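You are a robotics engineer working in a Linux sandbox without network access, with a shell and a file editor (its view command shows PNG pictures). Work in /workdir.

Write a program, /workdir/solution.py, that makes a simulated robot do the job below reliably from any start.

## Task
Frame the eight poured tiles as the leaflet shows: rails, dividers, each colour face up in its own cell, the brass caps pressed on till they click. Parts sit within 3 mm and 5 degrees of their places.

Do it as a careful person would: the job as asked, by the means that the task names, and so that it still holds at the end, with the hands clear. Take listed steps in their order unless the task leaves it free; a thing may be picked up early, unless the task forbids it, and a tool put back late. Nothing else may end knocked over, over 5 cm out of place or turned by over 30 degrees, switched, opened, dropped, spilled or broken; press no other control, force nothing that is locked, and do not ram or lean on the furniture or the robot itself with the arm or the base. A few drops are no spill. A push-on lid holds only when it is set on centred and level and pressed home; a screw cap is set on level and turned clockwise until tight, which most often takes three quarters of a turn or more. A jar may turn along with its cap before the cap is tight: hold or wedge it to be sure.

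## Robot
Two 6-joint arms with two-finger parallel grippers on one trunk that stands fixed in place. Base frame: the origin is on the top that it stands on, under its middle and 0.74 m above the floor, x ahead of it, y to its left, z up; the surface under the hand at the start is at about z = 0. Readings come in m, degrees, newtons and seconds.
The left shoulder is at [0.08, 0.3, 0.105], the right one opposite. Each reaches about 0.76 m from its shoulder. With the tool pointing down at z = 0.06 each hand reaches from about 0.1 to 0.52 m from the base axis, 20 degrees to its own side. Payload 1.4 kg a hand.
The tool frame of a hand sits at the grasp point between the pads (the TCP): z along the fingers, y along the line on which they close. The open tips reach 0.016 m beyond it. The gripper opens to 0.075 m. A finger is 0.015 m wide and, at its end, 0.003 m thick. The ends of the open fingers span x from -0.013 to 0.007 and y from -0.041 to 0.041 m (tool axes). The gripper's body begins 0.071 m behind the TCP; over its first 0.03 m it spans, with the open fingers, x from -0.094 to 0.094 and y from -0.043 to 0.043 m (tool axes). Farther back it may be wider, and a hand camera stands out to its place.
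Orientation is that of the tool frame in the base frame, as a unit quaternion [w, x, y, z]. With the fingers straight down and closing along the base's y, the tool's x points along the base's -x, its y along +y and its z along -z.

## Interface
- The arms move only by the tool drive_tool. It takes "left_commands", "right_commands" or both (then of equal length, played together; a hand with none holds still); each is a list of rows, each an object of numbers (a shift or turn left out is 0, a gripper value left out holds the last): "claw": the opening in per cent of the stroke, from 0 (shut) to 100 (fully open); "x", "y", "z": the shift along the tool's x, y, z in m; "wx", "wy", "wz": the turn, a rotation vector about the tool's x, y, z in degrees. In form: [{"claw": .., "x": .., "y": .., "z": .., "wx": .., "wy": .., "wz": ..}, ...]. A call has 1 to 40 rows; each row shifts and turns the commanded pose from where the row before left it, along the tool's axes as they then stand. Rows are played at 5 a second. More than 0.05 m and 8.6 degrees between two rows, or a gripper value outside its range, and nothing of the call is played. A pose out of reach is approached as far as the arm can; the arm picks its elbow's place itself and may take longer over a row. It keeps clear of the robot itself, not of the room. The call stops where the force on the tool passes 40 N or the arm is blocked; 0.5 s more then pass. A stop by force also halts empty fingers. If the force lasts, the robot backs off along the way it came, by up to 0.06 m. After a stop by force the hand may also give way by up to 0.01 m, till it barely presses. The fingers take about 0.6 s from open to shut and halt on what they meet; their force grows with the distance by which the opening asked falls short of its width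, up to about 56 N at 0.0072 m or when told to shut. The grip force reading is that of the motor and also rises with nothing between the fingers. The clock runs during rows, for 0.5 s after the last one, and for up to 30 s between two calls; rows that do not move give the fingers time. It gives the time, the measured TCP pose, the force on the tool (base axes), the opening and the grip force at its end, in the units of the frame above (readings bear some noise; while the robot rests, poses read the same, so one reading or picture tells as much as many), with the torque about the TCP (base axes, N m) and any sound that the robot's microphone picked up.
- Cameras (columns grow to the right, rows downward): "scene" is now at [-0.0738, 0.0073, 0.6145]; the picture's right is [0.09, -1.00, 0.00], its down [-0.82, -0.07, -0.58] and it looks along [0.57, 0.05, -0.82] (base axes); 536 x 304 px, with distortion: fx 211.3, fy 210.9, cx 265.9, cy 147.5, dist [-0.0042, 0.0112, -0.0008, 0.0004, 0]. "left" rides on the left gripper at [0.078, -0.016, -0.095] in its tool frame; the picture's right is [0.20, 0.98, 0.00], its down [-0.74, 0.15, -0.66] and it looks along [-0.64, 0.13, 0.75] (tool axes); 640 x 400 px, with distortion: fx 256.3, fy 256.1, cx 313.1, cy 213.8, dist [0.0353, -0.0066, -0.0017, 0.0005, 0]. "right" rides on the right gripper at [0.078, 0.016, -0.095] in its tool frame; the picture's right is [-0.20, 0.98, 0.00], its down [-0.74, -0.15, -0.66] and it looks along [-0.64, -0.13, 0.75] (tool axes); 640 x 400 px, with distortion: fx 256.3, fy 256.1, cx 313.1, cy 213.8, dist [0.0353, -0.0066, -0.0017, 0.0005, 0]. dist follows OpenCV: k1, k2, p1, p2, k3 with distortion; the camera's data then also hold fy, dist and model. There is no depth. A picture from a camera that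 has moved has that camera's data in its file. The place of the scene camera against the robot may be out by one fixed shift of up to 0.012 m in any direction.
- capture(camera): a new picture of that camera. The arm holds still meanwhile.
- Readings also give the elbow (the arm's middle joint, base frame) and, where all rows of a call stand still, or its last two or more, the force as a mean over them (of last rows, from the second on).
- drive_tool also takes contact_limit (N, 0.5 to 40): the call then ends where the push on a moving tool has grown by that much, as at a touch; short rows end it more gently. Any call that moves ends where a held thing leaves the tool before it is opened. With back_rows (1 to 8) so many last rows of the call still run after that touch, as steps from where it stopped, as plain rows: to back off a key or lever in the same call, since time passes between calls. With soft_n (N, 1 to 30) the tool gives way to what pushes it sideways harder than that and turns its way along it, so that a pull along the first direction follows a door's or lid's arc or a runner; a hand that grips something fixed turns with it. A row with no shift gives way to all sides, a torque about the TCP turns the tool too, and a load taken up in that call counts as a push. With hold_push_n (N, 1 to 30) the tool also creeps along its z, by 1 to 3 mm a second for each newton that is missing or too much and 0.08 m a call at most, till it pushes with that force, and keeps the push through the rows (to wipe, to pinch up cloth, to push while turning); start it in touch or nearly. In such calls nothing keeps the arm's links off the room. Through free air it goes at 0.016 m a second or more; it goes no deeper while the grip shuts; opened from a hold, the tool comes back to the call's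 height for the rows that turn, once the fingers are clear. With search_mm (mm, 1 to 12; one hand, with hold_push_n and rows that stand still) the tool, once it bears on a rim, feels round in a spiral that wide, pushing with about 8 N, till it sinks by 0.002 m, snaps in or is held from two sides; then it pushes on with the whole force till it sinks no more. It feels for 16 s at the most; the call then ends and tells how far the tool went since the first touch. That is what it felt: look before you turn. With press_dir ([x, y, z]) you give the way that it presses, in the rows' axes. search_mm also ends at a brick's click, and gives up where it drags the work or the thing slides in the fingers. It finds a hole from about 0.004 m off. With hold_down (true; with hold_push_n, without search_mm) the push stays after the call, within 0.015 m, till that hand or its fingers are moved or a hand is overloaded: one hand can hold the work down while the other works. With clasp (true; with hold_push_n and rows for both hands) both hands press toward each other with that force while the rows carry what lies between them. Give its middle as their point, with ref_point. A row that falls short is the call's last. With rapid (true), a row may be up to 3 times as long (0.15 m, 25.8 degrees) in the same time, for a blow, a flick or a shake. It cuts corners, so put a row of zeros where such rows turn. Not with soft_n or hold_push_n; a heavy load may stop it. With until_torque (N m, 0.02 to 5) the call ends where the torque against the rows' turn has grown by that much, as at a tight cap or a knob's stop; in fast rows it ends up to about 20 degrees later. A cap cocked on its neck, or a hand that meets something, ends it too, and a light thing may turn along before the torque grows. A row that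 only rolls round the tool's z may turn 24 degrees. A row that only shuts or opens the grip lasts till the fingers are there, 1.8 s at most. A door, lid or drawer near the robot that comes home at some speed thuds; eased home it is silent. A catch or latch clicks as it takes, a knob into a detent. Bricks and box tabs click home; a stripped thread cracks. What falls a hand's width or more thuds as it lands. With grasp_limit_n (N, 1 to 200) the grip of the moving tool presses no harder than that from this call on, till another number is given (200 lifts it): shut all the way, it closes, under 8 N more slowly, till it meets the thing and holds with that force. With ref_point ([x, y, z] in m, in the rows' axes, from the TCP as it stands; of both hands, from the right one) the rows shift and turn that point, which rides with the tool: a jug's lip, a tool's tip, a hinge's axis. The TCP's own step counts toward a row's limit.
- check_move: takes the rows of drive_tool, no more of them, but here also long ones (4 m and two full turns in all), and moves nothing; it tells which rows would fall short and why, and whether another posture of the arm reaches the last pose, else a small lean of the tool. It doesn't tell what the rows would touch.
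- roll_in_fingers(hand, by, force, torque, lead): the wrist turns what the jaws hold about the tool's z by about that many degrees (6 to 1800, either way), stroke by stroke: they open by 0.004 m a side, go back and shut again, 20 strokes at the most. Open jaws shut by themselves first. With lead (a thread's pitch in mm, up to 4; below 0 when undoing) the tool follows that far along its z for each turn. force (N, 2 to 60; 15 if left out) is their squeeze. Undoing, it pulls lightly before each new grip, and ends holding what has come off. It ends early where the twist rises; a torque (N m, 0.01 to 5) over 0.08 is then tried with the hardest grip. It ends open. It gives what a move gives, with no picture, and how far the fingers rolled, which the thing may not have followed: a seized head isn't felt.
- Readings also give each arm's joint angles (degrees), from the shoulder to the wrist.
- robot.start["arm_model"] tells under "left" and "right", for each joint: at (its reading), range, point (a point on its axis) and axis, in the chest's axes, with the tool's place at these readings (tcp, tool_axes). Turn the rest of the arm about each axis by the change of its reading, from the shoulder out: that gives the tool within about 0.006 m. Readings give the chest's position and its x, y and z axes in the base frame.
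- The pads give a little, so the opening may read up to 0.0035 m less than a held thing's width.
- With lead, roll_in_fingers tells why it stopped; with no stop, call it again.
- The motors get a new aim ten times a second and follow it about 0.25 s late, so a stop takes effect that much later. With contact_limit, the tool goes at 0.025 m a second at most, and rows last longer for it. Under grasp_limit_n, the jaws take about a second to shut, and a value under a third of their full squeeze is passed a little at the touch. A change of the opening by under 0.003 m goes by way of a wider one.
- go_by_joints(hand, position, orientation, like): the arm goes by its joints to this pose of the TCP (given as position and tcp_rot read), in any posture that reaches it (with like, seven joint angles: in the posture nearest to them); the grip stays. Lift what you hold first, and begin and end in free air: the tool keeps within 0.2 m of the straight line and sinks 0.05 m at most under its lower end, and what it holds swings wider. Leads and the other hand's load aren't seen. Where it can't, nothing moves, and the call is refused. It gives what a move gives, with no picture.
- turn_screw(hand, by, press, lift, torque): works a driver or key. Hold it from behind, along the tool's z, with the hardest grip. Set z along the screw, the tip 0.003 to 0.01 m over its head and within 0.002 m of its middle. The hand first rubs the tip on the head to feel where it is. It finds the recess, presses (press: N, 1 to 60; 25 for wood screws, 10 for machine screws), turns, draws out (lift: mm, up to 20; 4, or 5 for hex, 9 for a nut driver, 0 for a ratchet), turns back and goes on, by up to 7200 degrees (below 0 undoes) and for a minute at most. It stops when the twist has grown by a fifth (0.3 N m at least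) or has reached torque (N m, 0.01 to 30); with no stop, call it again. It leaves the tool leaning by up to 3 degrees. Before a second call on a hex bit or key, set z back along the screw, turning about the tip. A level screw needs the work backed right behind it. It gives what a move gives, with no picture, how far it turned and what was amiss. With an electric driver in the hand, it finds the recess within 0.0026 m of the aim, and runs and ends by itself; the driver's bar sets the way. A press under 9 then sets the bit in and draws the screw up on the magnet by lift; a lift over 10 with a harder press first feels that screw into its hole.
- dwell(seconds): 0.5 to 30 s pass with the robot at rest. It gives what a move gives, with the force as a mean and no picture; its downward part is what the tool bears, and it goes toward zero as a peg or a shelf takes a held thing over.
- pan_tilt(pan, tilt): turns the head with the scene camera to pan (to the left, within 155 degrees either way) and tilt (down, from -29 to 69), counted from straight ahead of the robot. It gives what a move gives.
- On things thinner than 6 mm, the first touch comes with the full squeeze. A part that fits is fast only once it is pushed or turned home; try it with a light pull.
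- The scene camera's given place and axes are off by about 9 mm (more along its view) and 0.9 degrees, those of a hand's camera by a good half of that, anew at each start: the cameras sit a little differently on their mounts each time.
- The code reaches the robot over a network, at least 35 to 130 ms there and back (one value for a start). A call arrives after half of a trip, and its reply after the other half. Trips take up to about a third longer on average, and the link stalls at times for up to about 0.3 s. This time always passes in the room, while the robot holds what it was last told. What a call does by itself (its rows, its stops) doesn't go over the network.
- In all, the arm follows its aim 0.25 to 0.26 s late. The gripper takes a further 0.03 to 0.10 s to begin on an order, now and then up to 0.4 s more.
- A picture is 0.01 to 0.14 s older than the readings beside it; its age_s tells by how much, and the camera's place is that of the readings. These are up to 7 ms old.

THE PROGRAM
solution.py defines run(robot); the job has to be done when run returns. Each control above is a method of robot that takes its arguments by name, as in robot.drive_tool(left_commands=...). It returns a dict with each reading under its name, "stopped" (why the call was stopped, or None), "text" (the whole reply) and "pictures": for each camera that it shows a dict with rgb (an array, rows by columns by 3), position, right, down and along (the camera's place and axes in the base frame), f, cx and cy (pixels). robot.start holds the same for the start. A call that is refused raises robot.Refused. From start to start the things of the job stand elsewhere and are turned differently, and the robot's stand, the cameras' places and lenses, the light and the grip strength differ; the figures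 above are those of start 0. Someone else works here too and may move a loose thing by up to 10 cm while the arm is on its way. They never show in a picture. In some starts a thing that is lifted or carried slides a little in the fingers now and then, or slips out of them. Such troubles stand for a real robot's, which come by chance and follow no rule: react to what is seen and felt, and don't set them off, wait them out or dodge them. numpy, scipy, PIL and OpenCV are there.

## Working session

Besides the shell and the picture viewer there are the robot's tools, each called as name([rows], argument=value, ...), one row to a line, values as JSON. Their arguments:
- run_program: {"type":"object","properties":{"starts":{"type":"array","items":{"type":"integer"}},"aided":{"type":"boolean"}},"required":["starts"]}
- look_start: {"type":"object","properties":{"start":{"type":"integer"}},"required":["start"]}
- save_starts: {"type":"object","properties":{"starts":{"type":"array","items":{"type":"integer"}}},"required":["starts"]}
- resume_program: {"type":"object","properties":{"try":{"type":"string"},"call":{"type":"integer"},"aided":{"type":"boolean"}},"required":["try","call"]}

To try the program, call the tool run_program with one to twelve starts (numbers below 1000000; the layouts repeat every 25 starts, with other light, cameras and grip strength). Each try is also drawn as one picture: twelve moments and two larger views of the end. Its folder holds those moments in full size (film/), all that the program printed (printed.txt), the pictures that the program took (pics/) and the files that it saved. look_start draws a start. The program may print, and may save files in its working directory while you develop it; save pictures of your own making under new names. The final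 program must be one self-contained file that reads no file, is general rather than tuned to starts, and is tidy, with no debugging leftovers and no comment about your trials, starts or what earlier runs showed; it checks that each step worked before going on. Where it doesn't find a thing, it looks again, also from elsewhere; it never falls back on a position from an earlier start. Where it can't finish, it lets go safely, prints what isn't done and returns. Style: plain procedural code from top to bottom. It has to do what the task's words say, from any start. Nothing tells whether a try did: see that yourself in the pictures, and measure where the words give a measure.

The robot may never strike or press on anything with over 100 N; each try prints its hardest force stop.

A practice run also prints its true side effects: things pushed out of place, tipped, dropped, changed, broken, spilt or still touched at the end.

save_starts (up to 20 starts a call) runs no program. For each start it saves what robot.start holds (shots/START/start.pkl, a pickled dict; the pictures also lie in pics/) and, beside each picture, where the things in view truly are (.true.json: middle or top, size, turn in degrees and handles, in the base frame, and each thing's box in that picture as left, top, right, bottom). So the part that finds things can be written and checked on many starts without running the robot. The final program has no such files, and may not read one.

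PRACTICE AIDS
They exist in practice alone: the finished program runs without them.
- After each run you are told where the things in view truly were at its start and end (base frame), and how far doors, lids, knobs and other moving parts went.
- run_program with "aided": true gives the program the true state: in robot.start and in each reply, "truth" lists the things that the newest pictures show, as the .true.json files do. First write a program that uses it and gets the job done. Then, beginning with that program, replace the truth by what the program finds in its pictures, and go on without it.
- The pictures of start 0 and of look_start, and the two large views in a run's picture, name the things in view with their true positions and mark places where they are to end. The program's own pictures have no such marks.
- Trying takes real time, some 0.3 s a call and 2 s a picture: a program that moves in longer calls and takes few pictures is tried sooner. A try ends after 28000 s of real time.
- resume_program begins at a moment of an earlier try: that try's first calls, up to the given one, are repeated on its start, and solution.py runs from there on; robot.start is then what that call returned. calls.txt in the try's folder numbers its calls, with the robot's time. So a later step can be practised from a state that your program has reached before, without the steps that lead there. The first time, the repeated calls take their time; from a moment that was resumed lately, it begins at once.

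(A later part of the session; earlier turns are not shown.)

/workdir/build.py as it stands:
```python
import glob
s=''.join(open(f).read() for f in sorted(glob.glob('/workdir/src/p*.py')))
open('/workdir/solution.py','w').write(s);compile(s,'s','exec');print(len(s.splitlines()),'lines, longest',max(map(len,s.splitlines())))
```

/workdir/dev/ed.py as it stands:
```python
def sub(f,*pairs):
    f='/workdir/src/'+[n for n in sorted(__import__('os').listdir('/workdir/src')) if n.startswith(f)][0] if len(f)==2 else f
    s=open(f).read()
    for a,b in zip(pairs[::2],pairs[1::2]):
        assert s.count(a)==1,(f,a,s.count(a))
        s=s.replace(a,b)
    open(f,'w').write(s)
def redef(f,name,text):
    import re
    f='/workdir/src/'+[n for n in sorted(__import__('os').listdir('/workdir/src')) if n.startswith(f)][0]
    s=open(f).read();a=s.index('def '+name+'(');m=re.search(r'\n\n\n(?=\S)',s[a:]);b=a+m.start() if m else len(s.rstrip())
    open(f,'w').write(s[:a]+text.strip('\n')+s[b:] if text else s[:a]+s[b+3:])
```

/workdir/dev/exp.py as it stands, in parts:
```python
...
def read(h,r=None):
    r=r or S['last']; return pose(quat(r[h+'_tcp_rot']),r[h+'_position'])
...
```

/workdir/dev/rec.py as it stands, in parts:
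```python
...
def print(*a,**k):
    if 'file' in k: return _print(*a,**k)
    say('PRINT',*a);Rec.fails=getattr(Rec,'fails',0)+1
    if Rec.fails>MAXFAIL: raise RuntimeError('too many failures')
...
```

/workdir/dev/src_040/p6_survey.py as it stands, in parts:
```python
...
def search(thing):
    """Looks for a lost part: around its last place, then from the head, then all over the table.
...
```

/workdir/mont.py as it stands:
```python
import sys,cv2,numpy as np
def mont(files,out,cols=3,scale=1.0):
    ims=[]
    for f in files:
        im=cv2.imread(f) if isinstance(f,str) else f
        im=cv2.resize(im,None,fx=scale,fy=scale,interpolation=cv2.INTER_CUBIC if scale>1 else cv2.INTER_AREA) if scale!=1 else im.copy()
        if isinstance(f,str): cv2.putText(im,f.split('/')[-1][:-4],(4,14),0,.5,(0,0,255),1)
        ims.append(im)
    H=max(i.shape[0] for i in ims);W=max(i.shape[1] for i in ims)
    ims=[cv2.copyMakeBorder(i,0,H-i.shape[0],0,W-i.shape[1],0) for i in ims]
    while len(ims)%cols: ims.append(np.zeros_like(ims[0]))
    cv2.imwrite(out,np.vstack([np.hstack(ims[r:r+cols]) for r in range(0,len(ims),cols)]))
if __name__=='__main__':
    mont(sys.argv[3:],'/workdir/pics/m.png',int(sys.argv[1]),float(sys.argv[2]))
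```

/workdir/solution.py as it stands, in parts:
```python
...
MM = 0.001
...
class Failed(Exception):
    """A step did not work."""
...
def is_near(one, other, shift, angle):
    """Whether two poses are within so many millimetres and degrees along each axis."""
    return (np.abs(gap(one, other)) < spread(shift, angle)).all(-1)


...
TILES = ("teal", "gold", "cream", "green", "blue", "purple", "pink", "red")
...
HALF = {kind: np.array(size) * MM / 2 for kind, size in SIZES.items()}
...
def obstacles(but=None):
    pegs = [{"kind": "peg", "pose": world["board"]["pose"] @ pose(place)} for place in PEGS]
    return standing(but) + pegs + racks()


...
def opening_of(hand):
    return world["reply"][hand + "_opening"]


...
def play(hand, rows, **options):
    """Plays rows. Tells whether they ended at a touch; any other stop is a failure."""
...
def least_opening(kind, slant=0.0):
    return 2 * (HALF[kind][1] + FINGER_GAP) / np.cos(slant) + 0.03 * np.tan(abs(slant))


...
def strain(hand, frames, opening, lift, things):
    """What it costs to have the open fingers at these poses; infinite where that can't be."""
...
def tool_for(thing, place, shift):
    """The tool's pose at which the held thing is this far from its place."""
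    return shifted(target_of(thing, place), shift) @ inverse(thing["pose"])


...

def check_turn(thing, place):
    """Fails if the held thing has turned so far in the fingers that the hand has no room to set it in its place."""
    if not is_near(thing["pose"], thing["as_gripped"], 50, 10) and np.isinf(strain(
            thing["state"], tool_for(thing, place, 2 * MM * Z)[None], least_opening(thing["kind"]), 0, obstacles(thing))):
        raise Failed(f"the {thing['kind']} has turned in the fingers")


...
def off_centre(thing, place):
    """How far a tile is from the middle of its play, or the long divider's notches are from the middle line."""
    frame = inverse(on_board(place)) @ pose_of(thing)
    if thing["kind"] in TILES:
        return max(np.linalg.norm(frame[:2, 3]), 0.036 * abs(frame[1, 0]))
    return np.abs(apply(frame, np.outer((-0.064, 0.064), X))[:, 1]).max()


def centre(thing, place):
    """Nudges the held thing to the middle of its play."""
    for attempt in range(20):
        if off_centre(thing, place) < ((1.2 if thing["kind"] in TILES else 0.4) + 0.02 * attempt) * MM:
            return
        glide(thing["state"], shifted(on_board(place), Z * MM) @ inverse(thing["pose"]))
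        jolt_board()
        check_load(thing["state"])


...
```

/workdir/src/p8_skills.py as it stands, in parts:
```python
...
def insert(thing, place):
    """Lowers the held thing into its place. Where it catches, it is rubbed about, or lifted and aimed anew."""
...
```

View /workdir/pics/a.png

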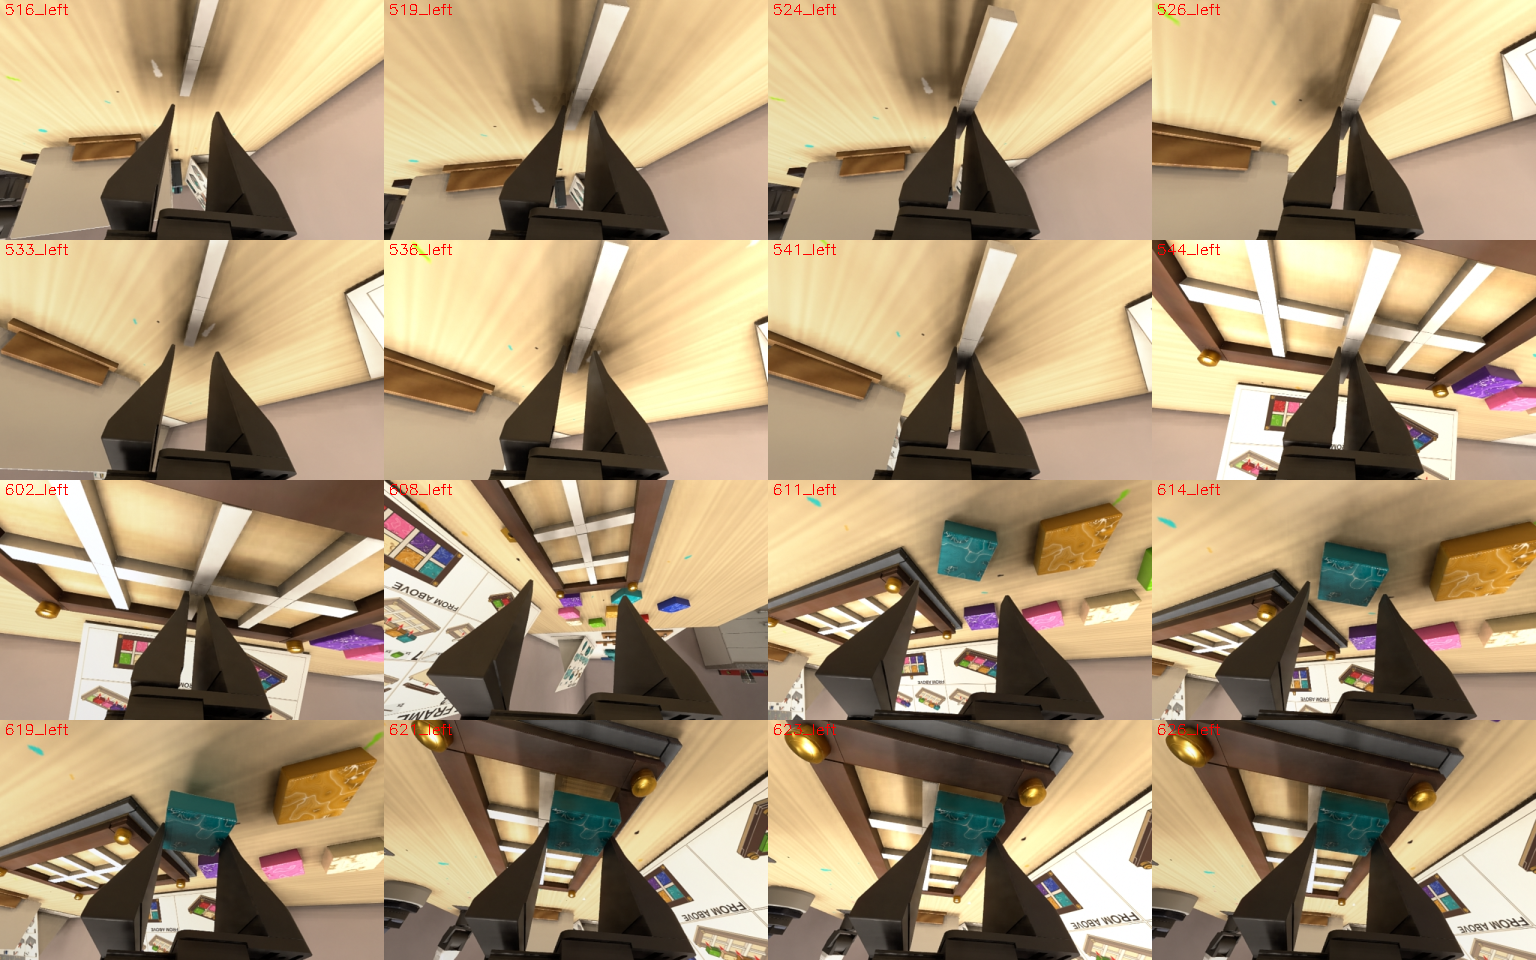

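View /workdir/pics/b.png

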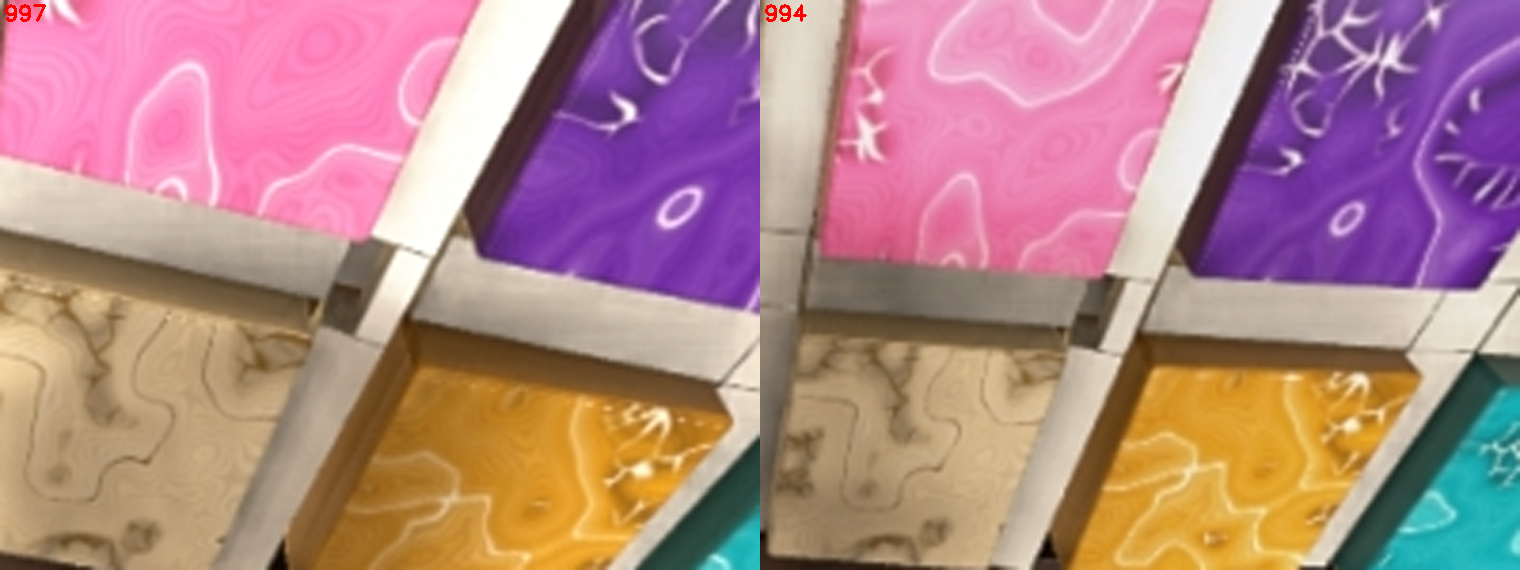

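```bash
cd /workdir; cat > /tmp/z.py <<'E'
import cv2,glob,sys,json
sys.path.insert(0,'/workdir')
from mont import mont
P='/workdir/runs/041_start294/pics/'
for f in sorted(glob.glob(P+'*.json')):
    n=int(f.split('/')[-1][:3])
    if 490<=n<=610: j=json.load(open(f));print(n,j['position'],j['along'])
def c(n,x0,y0,x1,y1): 
    im=cv2.imread(glob.glob(P+f'{n}_*.png')[0])[y0:y1,x0:x1];im=cv2.resize(im,(510,int(510*(y1-y0)/(x1-x0))),interpolation=cv2.INTER_CUBIC);cv2.putText(im,str(n),(4,20),0,.7,(0,0,255),2);return im
mont([c(n,240,0,480,260) for n in (550,554,588,595,598,602)],'/workdir/pics/b.png',3)
E
python3 /tmp/z.py; sed -n 555,592p runs/041_start294/calls.txt | tr '\n' ';'; cat dev/replay.py | head -30; grep -h -A3 "pinch" runs/040*/log.txt | grep pinch | awk '{print $NF,$(NF-1)}' | head -0; python3 - <<'E'
import re,glob,collections
D=collections.defaultdict(list)
for f in glob.glob('/workdir/runs/0[34][09]_*/log.txt'):
    k=None;first=None
    for l in open(f):
        m=re.search(r'plan (.*?) \[.*\] ([lr])',l)
        if m: k,h=m.groups()
        if 'ADJUST' in l: k='adj'
        m=re.search(r'pinch .* op \[(.*), (.*)\]',l)
        if m: D[k].append(round(float(m.group(1 if h=='l' else 2))*1000,1))
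for k,v in D.items(): print(k,len(v),sorted(v)[:3],sorted(v)[len(v)//2],sorted(v)[-3:])
E
```

```text
492 [0.2677, 0.2401, 0.0897] [0.8719, 0.1683, -0.4598]
495 [0.2658, 0.2423, 0.1014] [0.8733, 0.1694, -0.4569]
498 [0.2658, 0.2421, 0.0939] [0.8741, 0.1691, -0.4553]
503 [0.2653, 0.2405, 0.0828] [0.8879, 0.1728, -0.4264]
507 [0.2635, 0.2403, 0.0758] [0.9061, 0.1695, -0.3876]
513 [0.2958, 0.3687, 0.1862] [0.5636, -0.6741, -0.4776]
516 [0.5091, 0.1842, 0.1306] [0.1163, -0.8702, -0.4788]
519 [0.5106, 0.186, 0.0884] [0.1226, -0.8651, -0.4863]
524 [0.5064, 0.1844, 0.1135] [0.114, -0.8647, -0.4891]
526 [0.3833, 0.1468, 0.1026] [0.6496, -0.5851, -0.4856]
533 [0.3978, 0.1474, 0.1424] [0.5522, -0.5876, -0.5915]
536 [0.3966, 0.1471, 0.1043] [0.5512, -0.5886, -0.5914]
541 [0.3983, 0.1459, 0.124] [0.5466, -0.5851, -0.5991]
544 [0.2782, 0.3013, 0.1295] [0.7792, 0.1795, -0.6005]
547 [0.2811, 0.3019, 0.1191] [0.7803, 0.1752, -0.6003]
550 [0.2821, 0.3009, 0.1075] [0.7822, 0.175, -0.598]
554 [0.2816, 0.3015, 0.1036] [0.782, 0.1768, -0.5977]
558 [0.275, 0.3012, 0.1074] [0.8166, 0.1706, -0.5514]
561 [0.2753, 0.3004, 0.1039] [0.8232, 0.1686, -0.5421]
565 [0.2747, 0.3002, 0.1001] [0.8179, 0.1738, -0.5485]
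569 [0.2756, 0.3008, 0.0988] [0.8238, 0.1653, -0.5422]
572 [0.2724, 0.3024, 0.1086] [0.8264, 0.1713, -0.5365]
576 [0.2717, 0.3018, 0.1028] [0.8281, 0.1701, -0.5341]
581 [0.2738, 0.3023, 0.0943] [0.8442, 0.1614, -0.5111]
585 [0.2726, 0.3021, 0.0919] [0.8539, 0.1653, -0.4935]
588 [0.2727, 0.3047, 0.1015] [0.8521, 0.1719, -0.4944]
591 [0.2721, 0.3051, 0.0922] [0.853, 0.1723, -0.4926]
595 [0.2716, 0.3049, 0.091] [0.8575, 0.1674, -0.4865]
598 [0.2706, 0.3046, 0.1012] [0.8571, 0.166, -0.4876]
602 [0.27, 0.3029, 0.0884] [0.8557, 0.1657, -0.4902]
608 [0.3368, 0.191, 0.1726] [0.2054, 0.9117, -0.3559]
555 829.8 s drive_tool;556 831.6 s drive_tool;557 834.0 s drive_tool;558 834.1 s capture;559 835.5 s drive_tool;560 838.9 s drive_tool;561 839.0 s capture;562 840.5 s drive_tool;563 841.5 s drive_tool;564 841.6 s capture;565 842.7 s drive_tool;566 843.7 s drive_tool;567 844.9 s drive_tool;568 845.9 s drive_tool;569 845.9 s capture;570 849.6 s drive_tool;571 849.7 s capture;572 850.7 s drive_tool;573 850.7 s capture;574 852.5 s drive_tool;575 853.8 s drive_tool;576 853.9 s capture;577 855.0 s drive_tool;578 855.8 s drive_tool;579 856.0 s capture;580 858.1 s drive_tool;581 859.1 s drive_tool;582 859.2 s capture;583 860.4 s drive_tool;584 861.6 s drive_tool;585 862.8 s drive_tool;586 862.9 s capture;587 864.4 s drive_tool;588 867.2 s drive_tool;589 867.3 s capture;590 868.9 s drive_tool;591 870.1 s drive_tool;592 870.2 s capture;# replays the pictures of a held part with the present code: replay.py kind run...
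exec(open('/workdir/dev/dv.py').read())
import re
if os.environ.get('PATCH'): exec(open(os.environ['PATCH']).read())
def sequences(run,kind):
    seqs=[];cur=None;last=''
    for l in open(run+'/log.txt'):
        m=re.match(r'\[(\d+) ',l)
        if not m: continue
        n=int(m[1])
        if 'BRING' in l: k=l.split('BRING ')[1].split(' [')[0];xy=np.array(l.split('[')[2].strip(']\n').split(),float)
        if ' pinch ' in l and k==kind: cur=[];seqs.append((xy,cur))
        if cur is not None and ('PRINT' in l or 'SITS' in l or 'PUT' in l): cur=None
        if cur is not None and 'study' in l and ' held ' in l and (not cur or cur[-1][0]!=n): cur.append((n,' 6 F' in last))
        if 'drive' in l: last=l
    return [s for s in seqs if len(s[1])>1]
def replay(run,kind,xy,seq,show=False):
    global look
    v=load_view(f'{run}/view_{seq[0][0]:04d}.pkl');hand=v['camera'];t=held_by(hand);t['usual']=1.0;out=[];ims=[]
    place=[p for S in STEPS for k,p in S if k==kind and np.allclose(p[:2,3]*1000,xy)][0]
    for i,(n,sunk) in enumerate(seq[:int(os.environ.get('N',9))]):
        v=pickle.load(open(f'{run}/view_{n:04d}.pkl','rb'))[0];R=[]
        if sunk: jolt_board();loosen_grip(t,spread((0.3,0,0.3),(0,1.5,0)))
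        def look(h):
            if i: age_rest(world[h],v['joints'])
            world[h]['joints']=v['joints'];v['image']=evenly_lit(v);study(v);R.append(t['pose']);return v
        world['reply'][hand+'_opening']=v['opening']
        try: check_load(hand)
        except Failed as e: print(e);break
        T=[x for x in v['truth'] if kind_of(x['name'])==kind];P=pose_of(t)
long rail 48 [20.6, 20.7, 20.7] 20.9 [21.2, 21.3, 21.4]
short rail 50 [20.6, 20.7, 20.7] 20.9 [21.4, 21.4, 21.7]
cap 90 [14.2, 14.2, 14.3] 14.7 [15.1, 15.2, 15.2]
long divider 26 [10.4, 10.5, 10.6] 11.0 [11.1, 11.1, 11.2]
short divider 85 [10.4, 10.5, 10.5] 10.8 [11.2, 11.3, 11.4]
adj 19 [10.7, 10.8, 10.8] 48.6 [49.0, 49.3, 74.7]
teal 22 [48.6, 48.6, 48.7] 48.8 [49.1, 49.1, 49.1]
gold 24 [48.6, 48.6, 48.7] 48.8 [49.3, 51.0, 51.0]
cream 26 [48.5, 48.5, 48.5] 48.8 [49.2, 50.5, 50.5]
green 24 [48.5, 48.6, 48.6] 48.9 [49.0, 49.0, 49.1]
blue 22 [48.5, 48.7, 48.7] 48.8 [49.1, 49.1, 49.2]
purple 22 [48.4, 48.5, 48.5] 48.8 [49.0, 49.1, 49.1]
pink 24 [48.4, 48.4, 48.6] 48.8 [49.0, 49.1, 49.1]
red 24 [48.4, 48.5, 48.5] 48.8 [49.0, 49.0, 49.1]
long rail on its side 1 [11.1] 11.1 [11.1]
```

View /workdir/pics/b.png

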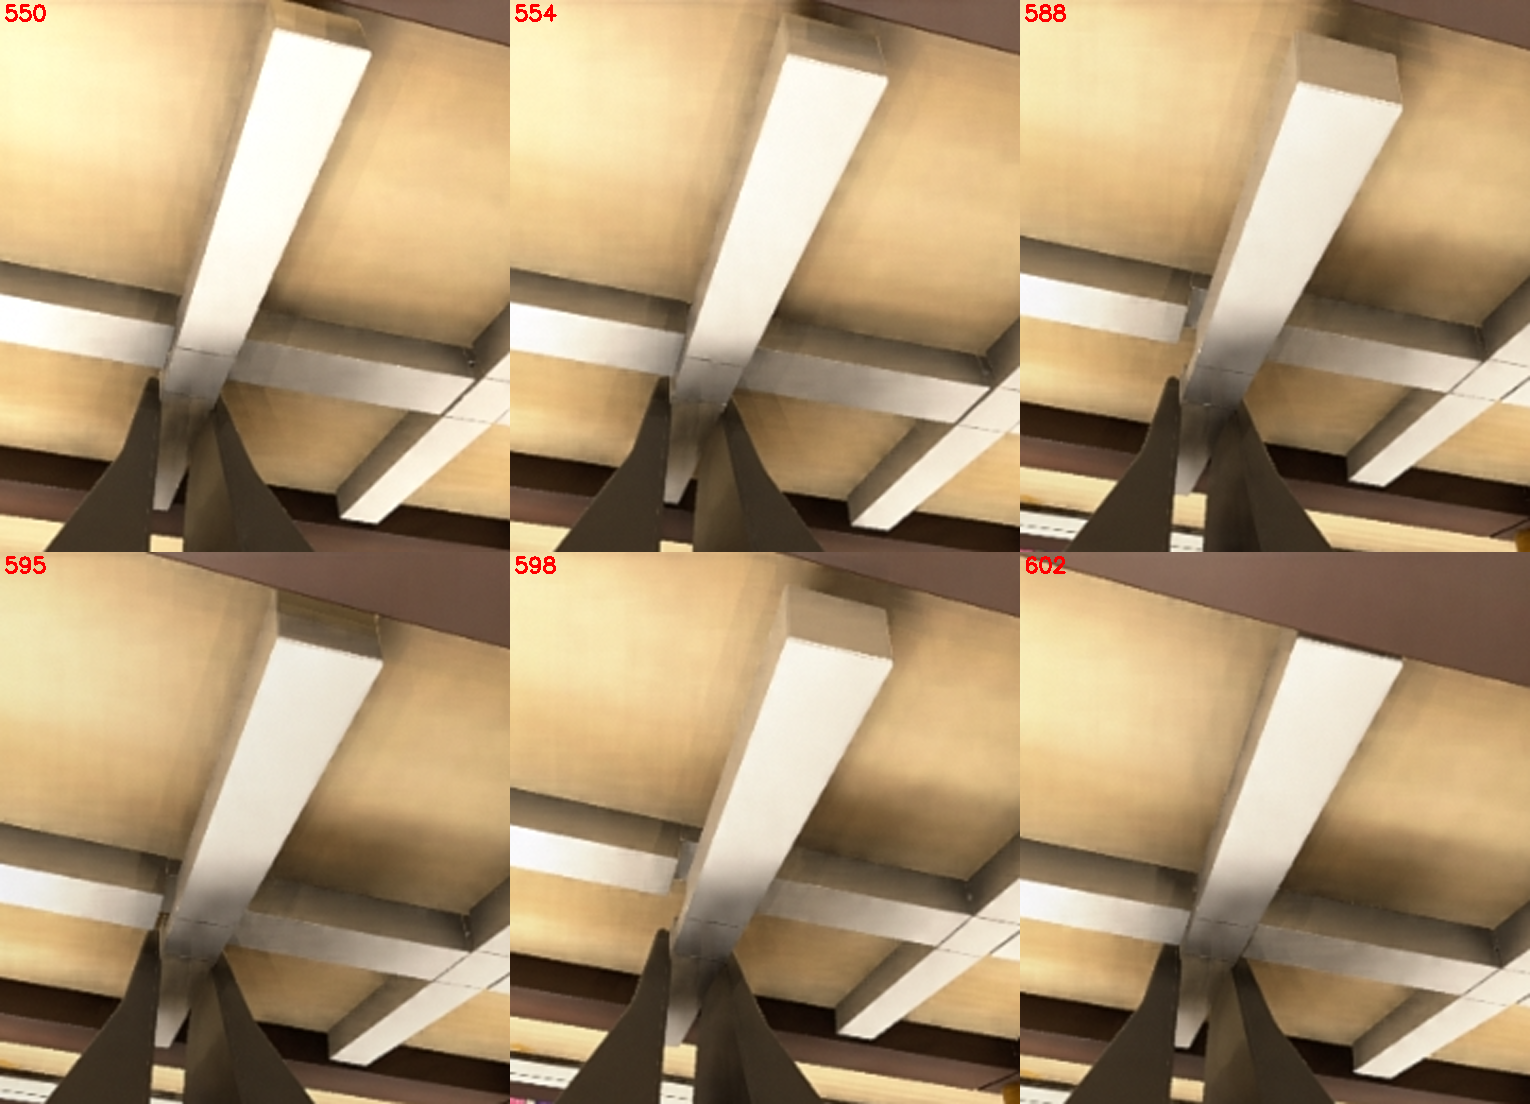

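```bash
cd /workdir; cat > /tmp/z.py <<'E'
import cv2,glob,sys,json
sys.path.insert(0,'/workdir')
from mont import mont
P='/workdir/runs/'+sys.argv[1]+'/pics/'
a,b,st,cols,w=map(int,sys.argv[2:7]);x0,y0,x1,y1=map(int,sys.argv[7:11])
F=sorted([f for f in glob.glob(P+'*.png') if a<=int(f.split('/')[-1].split('_')[0])<=b],key=lambda f:int(f.split('/')[-1].split('_')[0]))[::st]
def c(f): 
    im=cv2.imread(f)[y0:y1,x0:x1];im=cv2.resize(im,(w,int(w*(y1-y0)/(x1-x0))),interpolation=cv2.INTER_CUBIC if w>x1-x0 else cv2.INTER_AREA);cv2.putText(im,f.split('/')[-1][:-4],(4,14),0,.5,(0,0,255),2);return im
mont([c(f) for f in F],'/workdir/pics/'+(sys.argv[11] if len(sys.argv)>11 else 'a')+'.png',cols);print(len(F))
E
cp /tmp/z.py dev/seq.py; python3 dev/seq.py 041_start294 608 997 3 7 220 130 0 530 280
```

```text
45
```

View /workdir/pics/a.png

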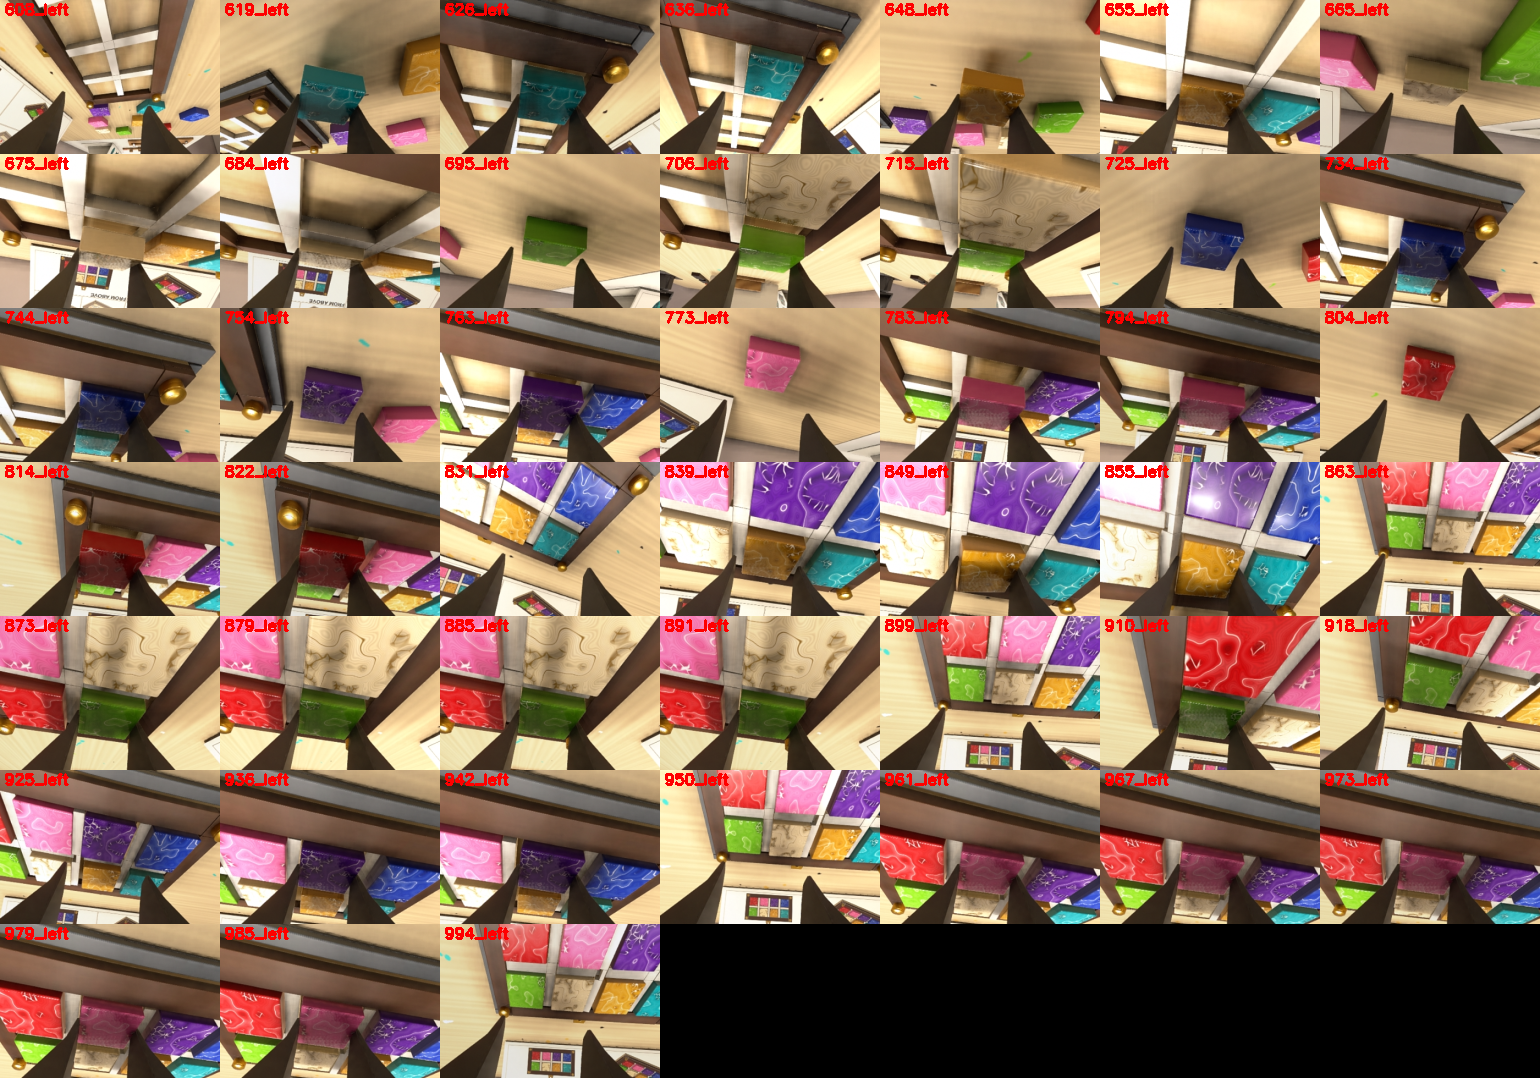

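```bash
cd /workdir; python3 dev/seq.py 041_start294 918 950 1 4 385 200 0 480 230; python3 - <<'E'
import glob,json
for f in sorted(glob.glob('/workdir/runs/041_start294/pics/*.json')):
    n=int(f.split('/')[-1][:3])
    if 828<=n<=997: j=json.load(open(f));print(n,j['position'],j['along'])
E
```

```text
13
829 [0.2304, 0.208, 0.1491] [0.8103, 0.1768, -0.5588]
831 [0.2907, 0.3425, 0.2094] [0.6507, 0.3826, -0.6559]
833 [0.2772, 0.2481, 0.2136] [0.7508, 0.073, -0.6565]
836 [0.2993, 0.3338, 0.1641] [0.7854, 0.1755, -0.5934]
839 [0.296, 0.33, 0.1251] [0.7876, 0.1685, -0.5927]
845 [0.2971, 0.3297, 0.1131] [0.7867, 0.1744, -0.5922]
847 [0.3188, 0.3316, 0.1364] [0.6366, 0.1735, -0.7514]
849 [0.3081, 0.3319, 0.124] [0.6971, 0.1752, -0.6953]
851 [0.3068, 0.3314, 0.1228] [0.6941, 0.1749, -0.6983]
853 [0.3308, 0.3304, 0.1413] [0.5266, 0.1844, -0.8299]
855 [0.3412, 0.3318, 0.1434] [0.4426, 0.2217, -0.8689]
859 [0.3412, 0.3325, 0.1654] [0.4726, 0.2571, -0.843]
861 [0.2916, 0.3458, 0.2028] [0.6571, 0.3826, -0.6495]
863 [0.2779, 0.2471, 0.2094] [0.749, 0.082, -0.6576]
866 [0.3743, 0.3382, 0.1579] [0.1369, -0.8396, -0.5257]
869 [0.3761, 0.3357, 0.1175] [0.1144, -0.8435, -0.5249]
873 [0.3748, 0.3369, 0.1051] [0.1184, -0.8443, -0.5226]
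875 [0.3737, 0.3389, 0.1053] [0.1343, -0.8467, -0.5149]
877 [0.3742, 0.3385, 0.1059] [0.1328, -0.843, -0.5213]
879 [0.3734, 0.3388, 0.105] [0.1375, -0.8454, -0.5162]
881 [0.3734, 0.3388, 0.105] [0.1376, -0.8453, -0.5164]
883 [0.374, 0.3391, 0.1048] [0.1332, -0.8488, -0.5118]
885 [0.3739, 0.3391, 0.1047] [0.1332, -0.8486, -0.5121]
887 [0.3745, 0.3394, 0.1049] [0.1346, -0.8485, -0.512]
889 [0.3744, 0.3394, 0.1046] [0.1345, -0.8485, -0.512]
891 [0.3742, 0.3385, 0.1055] [0.1342, -0.8433, -0.5205]
895 [0.3729, 0.3395, 0.1442] [0.1335, -0.8436, -0.5202]
897 [0.2914, 0.3417, 0.2122] [0.6593, 0.376, -0.6512]
899 [0.2782, 0.2492, 0.2115] [0.7515, 0.0789, -0.6549]
902 [0.2858, 0.209, 0.155] [0.8415, 0.1709, -0.5124]
905 [0.2823, 0.2097, 0.1161] [0.8434, 0.1751, -0.5079]
910 [0.2862, 0.2084, 0.103] [0.8449, 0.1733, -0.5061]
912 [0.2864, 0.2086, 0.1023] [0.8462, 0.1757, -0.503]
914 [0.287, 0.2093, 0.1022] [0.8487, 0.1752, -0.4991]
918 [0.2886, 0.2095, 0.1401] [0.8537, 0.1752, -0.4905]
920 [0.291, 0.345, 0.211] [0.6588, 0.3812, -0.6486]
922 [0.2747, 0.2443, 0.2098] [0.7494, 0.0826, -0.657]
925 [0.2323, 0.3324, 0.1597] [0.783, 0.1764, -0.5965]
928 [0.2317, 0.3288, 0.1285] [0.7863, 0.1693, -0.5942]
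934 [0.2314, 0.3287, 0.1151] [0.7906, 0.1725, -0.5875]
936 [0.232, 0.3312, 0.1161] [0.7868, 0.1713, -0.593]
938 [0.2334, 0.3323, 0.1177] [0.7801, 0.1735, -0.6012]
940 [0.2337, 0.3323, 0.1176] [0.7815, 0.178, -0.5979]
942 [0.2331, 0.3329, 0.118] [0.7811, 0.1812, -0.5976]
946 [0.2321, 0.3351, 0.1579] [0.7787, 0.1874, -0.5988]
948 [0.2905, 0.338, 0.2114] [0.6554, 0.3788, -0.6533]
950 [0.2815, 0.2476, 0.2144] [0.7503, 0.0917, -0.6547]
953 [0.2297, 0.2644, 0.1652] [0.789, 0.1891, -0.5844]
956 [0.2322, 0.2646, 0.1234] [0.7871, 0.1969, -0.5846]
961 [0.2312, 0.2652, 0.1132] [0.786, 0.2036, -0.5837]
963 [0.2323, 0.2683, 0.1157] [0.7799, 0.1849, -0.598]
965 [0.2324, 0.2688, 0.1157] [0.7802, 0.184, -0.598]
967 [0.2324, 0.2691, 0.1156] [0.7803, 0.1838, -0.5977]
969 [0.2328, 0.2706, 0.1166] [0.7788, 0.1748, -0.6024]
971 [0.2329, 0.2709, 0.1164] [0.7797, 0.1756, -0.6011]
973 [0.2327, 0.2708, 0.1163] [0.7795, 0.1762, -0.601]
975 [0.2326, 0.2704, 0.1162] [0.7803, 0.1755, -0.6002]
977 [0.233, 0.2695, 0.1159] [0.7802, 0.1806, -0.5989]
979 [0.2328, 0.2697, 0.1158] [0.7813, 0.1814, -0.5973]
981 [0.2328, 0.27, 0.1159] [0.7812, 0.1821, -0.5971]
983 [0.2327, 0.2701, 0.1157] [0.7811, 0.1827, -0.5971]
985 [0.2324, 0.2704, 0.1153] [0.7835, 0.1831, -0.5938]
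990 [0.2314, 0.2711, 0.1551] [0.7765, 0.1846, -0.6025]
992 [0.2896, 0.3413, 0.2085] [0.6502, 0.3836, -0.6558]
994 [0.2809, 0.247, 0.2125] [0.7538, 0.0771, -0.6526]
997 [0.2952, 0.2671, 0.1657] [0.7914, 0.1752, -0.5858]
```

```bash
cd /workdir; python3 dev/seq.py 041_start294 831 863 1 4 385 180 0 500 260 b
```

```text
13
```

View /workdir/pics/a.png

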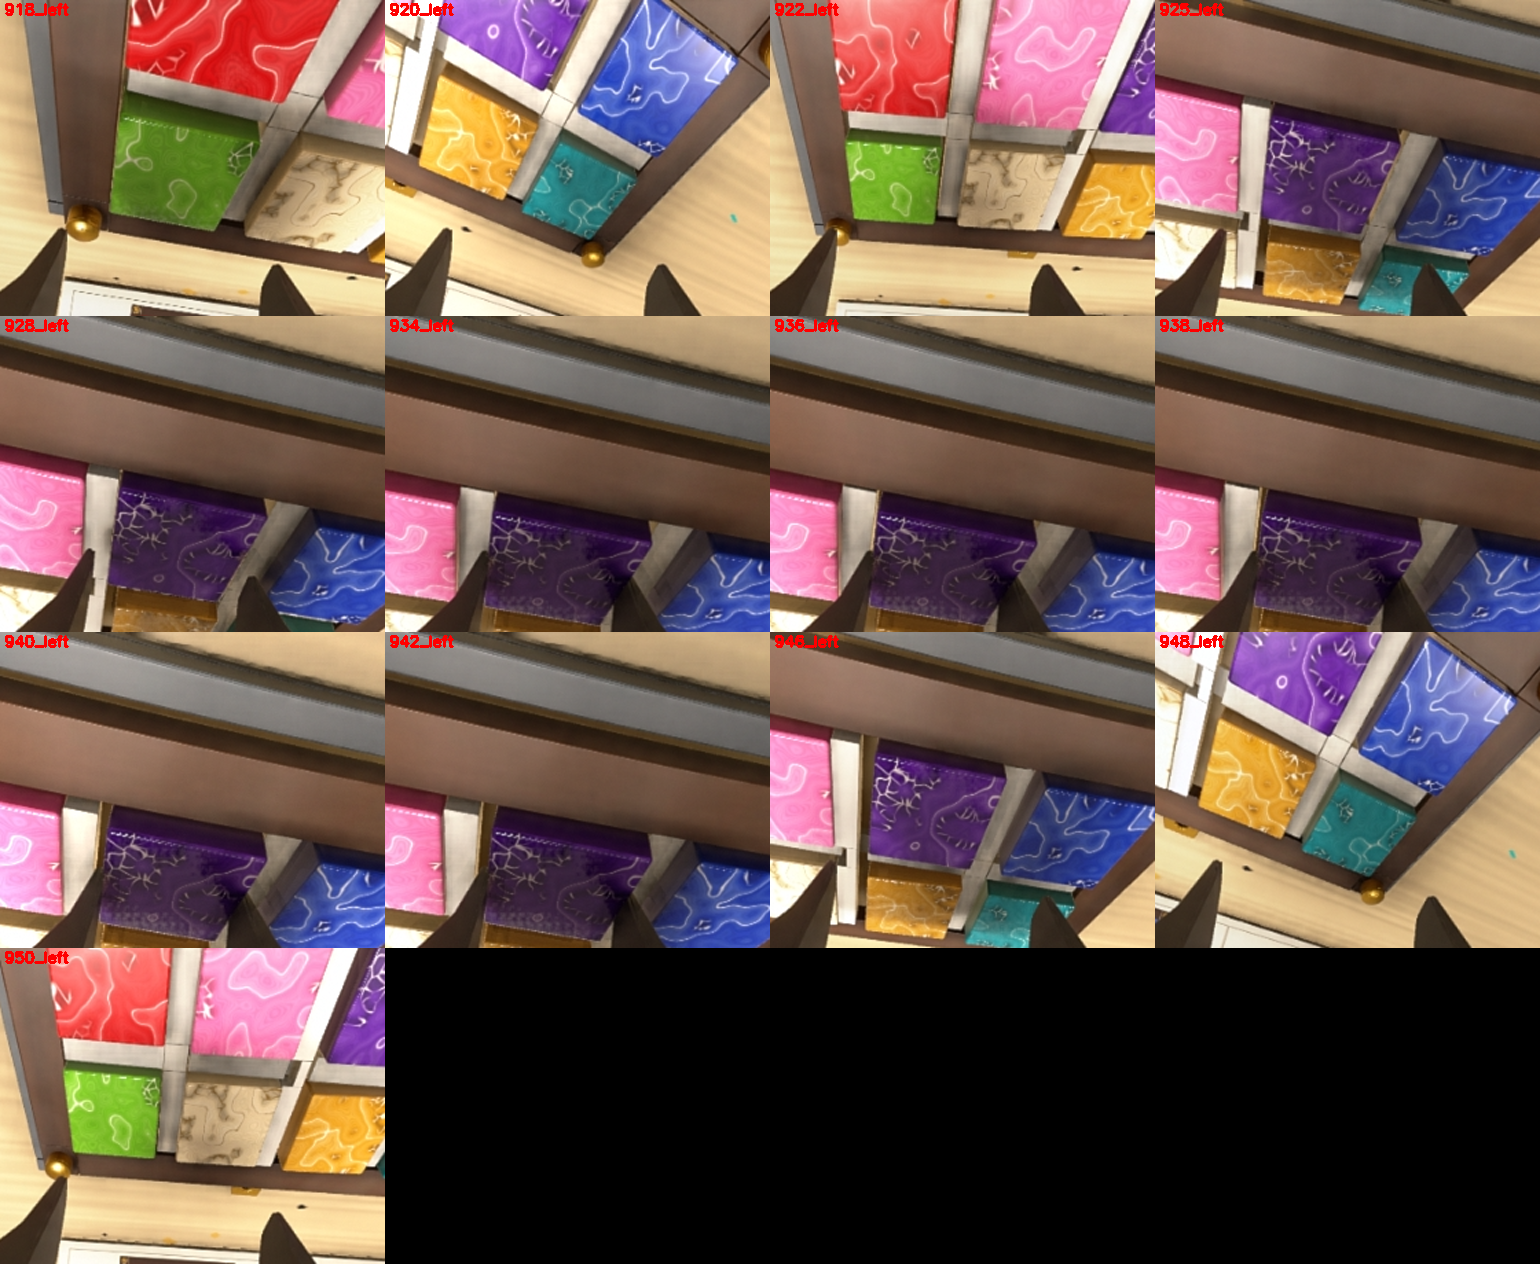

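View /workdir/pics/b.png

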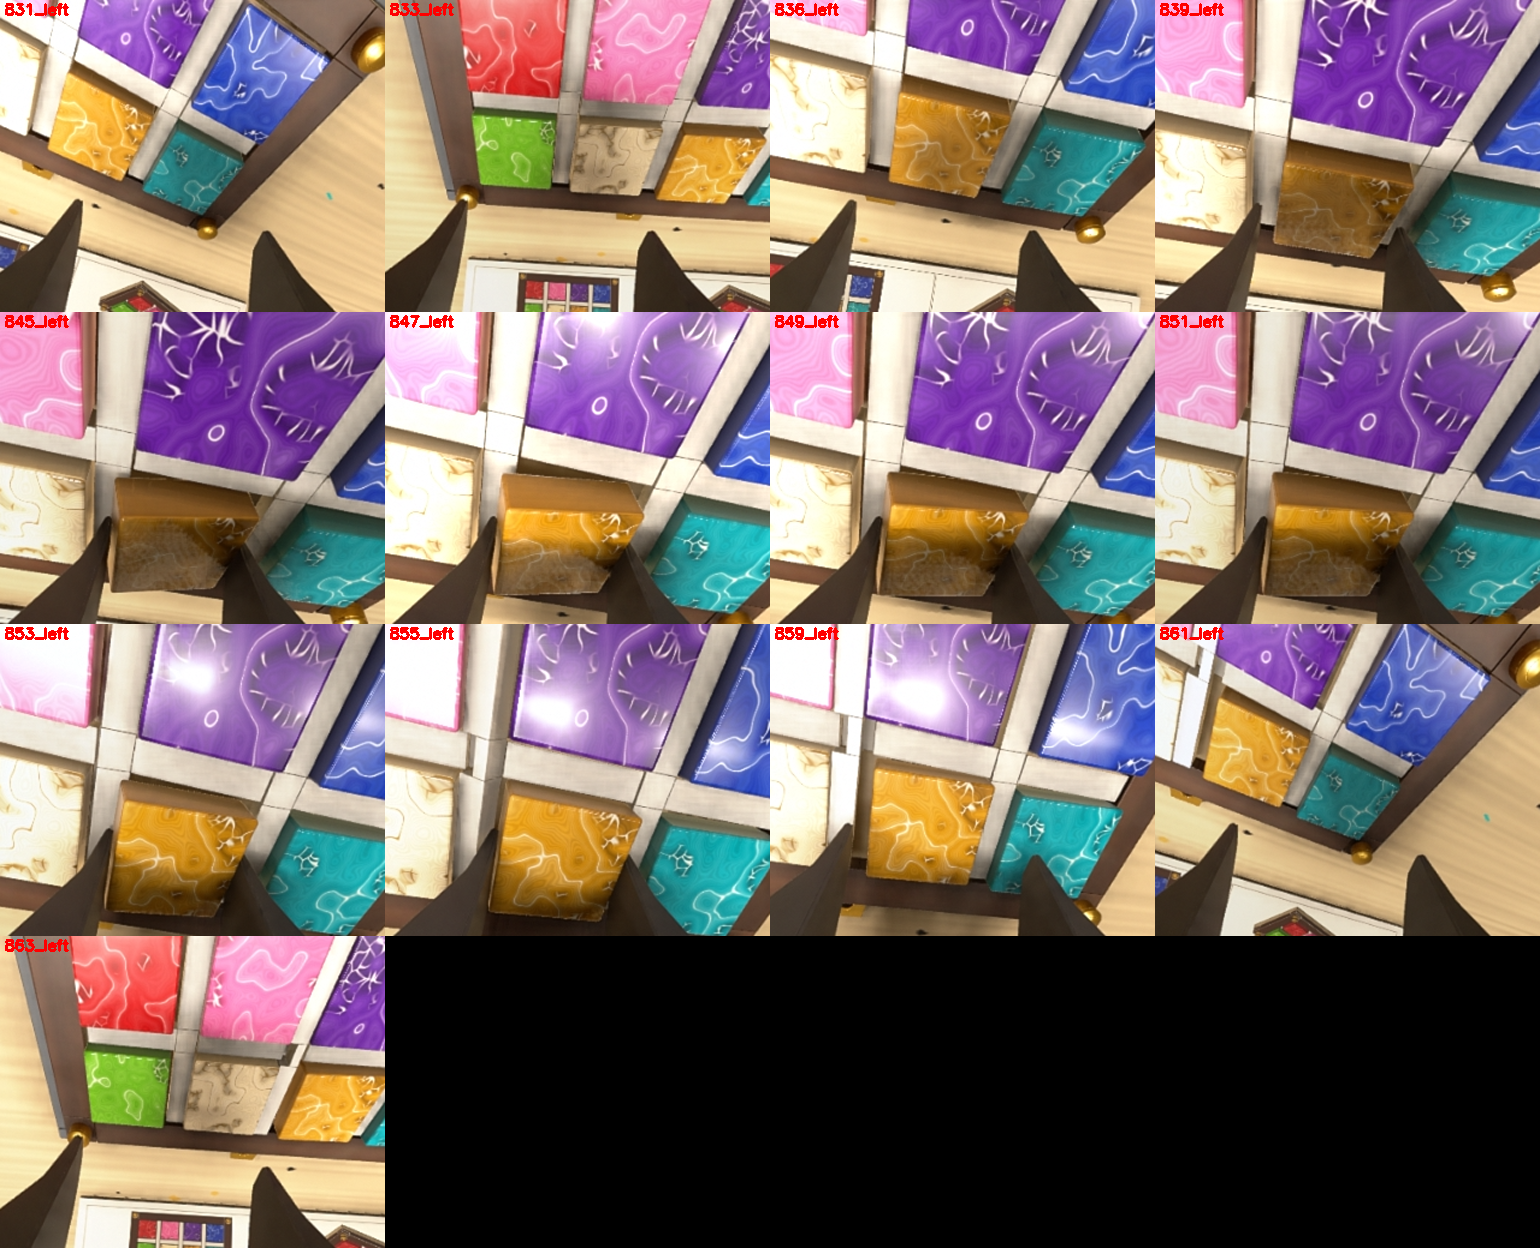

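```bash
cd /workdir; cp -r src dev/src_041; cp solution.py dev/built_041.py; cat > /tmp/e.py <<'E'
exec(open('/workdir/dev/ed.py').read())
redef('p8','check_turn','''def is_cocked(thing):
    """Whether the fingers have halted too far apart for the pads to lie flat on the held thing."""
    return opening_of(thing["state"]) > 2 * HALF[thing["kind"]][1]


def has_turned(thing, angle):
    return not is_near(thing["pose"], thing["as_gripped"], 50, angle)


def check_turn(thing, place):
    """Fails if the held thing is cocked, or has turned so far in the fingers that the hand has no room to set it."""
    if is_cocked(thing) or has_turned(thing, 10) and np.isinf(strain(
            thing["state"], tool_for(thing, place, 2 * MM * Z)[None], least_opening(thing["kind"]), 0, obstacles(thing))):
        raise Failed(f"the {thing['kind']} has turned in the fingers")
''')
sub('p8','''    """Nudges the held thing to the middle of its play."""
    for attempt in range(20):
        if off_centre(thing, place) < ((1.2 if thing["kind"] in TILES else 0.4) + 0.02 * attempt) * MM:
            return
''','''    """Nudges the held thing to the middle of its play. Askew in the fingers it would pry at the dividers, so that ends it."""
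    for attempt in range(20):
        if is_cocked(thing) or has_turned(thing, 6):
            return
        if off_centre(thing, place) < ((1.2 if thing["kind"] in TILES else 0.4) + 0.02 * attempt) * MM:
            return
''')
E
python3 /tmp/e.py && python3 build.py && python3 dev/lint.py | grep -v shadows; grep -n "def is_cocked" -B4 -A20 solution.py; awk '{$1="";$2="";print}' runs/041_start301/calls.txt | sort | uniq -c; cat > dev/ends.py <<'E'
import cv2,glob,sys
sys.path.insert(0,'/workdir')
from mont import mont
ims=[]
for d in sorted(glob.glob('/workdir/runs/'+sys.argv[1]+'*')):
    f=sorted(glob.glob(d+'/film/*.png'))[-1];im=cv2.imread(f);print(im.shape,end=' ')
    h=cv2.cvtColor(im,cv2.COLOR_BGR2HSV);import numpy as np
    m=((h[...,0]>130)&(h[...,0]<150)&(h[...,1]>100)).astype(np.float32);y,x=np.unravel_index(cv2.blur(m,(9,9)).argmax(),m.shape)
    r=im.shape[1]//10;c=cv2.getRectSubPix(im,(2*r,int(1.5*r)),(float(x)+r/8,float(y)));c=cv2.resize(c,(384,288),interpolation=cv2.INTER_CUBIC);cv2.putText(c,d[-3:],(4,18),0,.6,(0,0,255),2);ims.append(c)
mont(ims,'/workdir/pics/a.png',4)
E
python3 dev/ends.py 041
```

```text
2340 lines, longest 128
unused globals ['run']
[]
2101-    crossing = on_board(place)[None, :3, 3]
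2102-    return abs(apply(inverse(world["long divider"]["pose"]), crossing)[0, 1])
2103-
2104-
2105:def is_cocked(thing):
2106-    """Whether the fingers have halted too far apart for the pads to lie flat on the held thing."""
2107-    return opening_of(thing["state"]) > 2 * HALF[thing["kind"]][1]
2108-
2109-
2110-def has_turned(thing, angle):
2111-    return not is_near(thing["pose"], thing["as_gripped"], 50, angle)
2112-
2113-
2114-def check_turn(thing, place):
2115-    """Fails if the held thing is cocked, or has turned so far in the fingers that the hand has no room to set it."""
2116-    if is_cocked(thing) or has_turned(thing, 10) and np.isinf(strain(
2117-            thing["state"], tool_for(thing, place, 2 * MM * Z)[None], least_opening(thing["kind"]), 0, obstacles(thing))):
2118-        raise Failed(f"the {thing['kind']} has turned in the fingers")
2119-
2120-
2121-def insert(thing, place):
2122-    """Lowers the held thing into its place. Where it catches, it is rubbed about, or lifted and aimed anew."""
2123-    hand, kind, clicks = thing["state"], thing["kind"], world["clicks"]
2124-    entry, bias = (ENTRY[kind] + 3) * MM, np.zeros(3)
2125-    check_turn(thing, place)
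    254   s capture
    587   s drive_tool
      1   s pan_tilt
(400, 640, 3) (400, 640, 3) (400, 640, 3) (400, 640, 3) (400, 640, 3) (400, 640, 3) (400, 640, 3) (400, 640, 3) (400, 640, 3) (400, 640, 3) (400, 640, 3) (400, 640, 3) 
```

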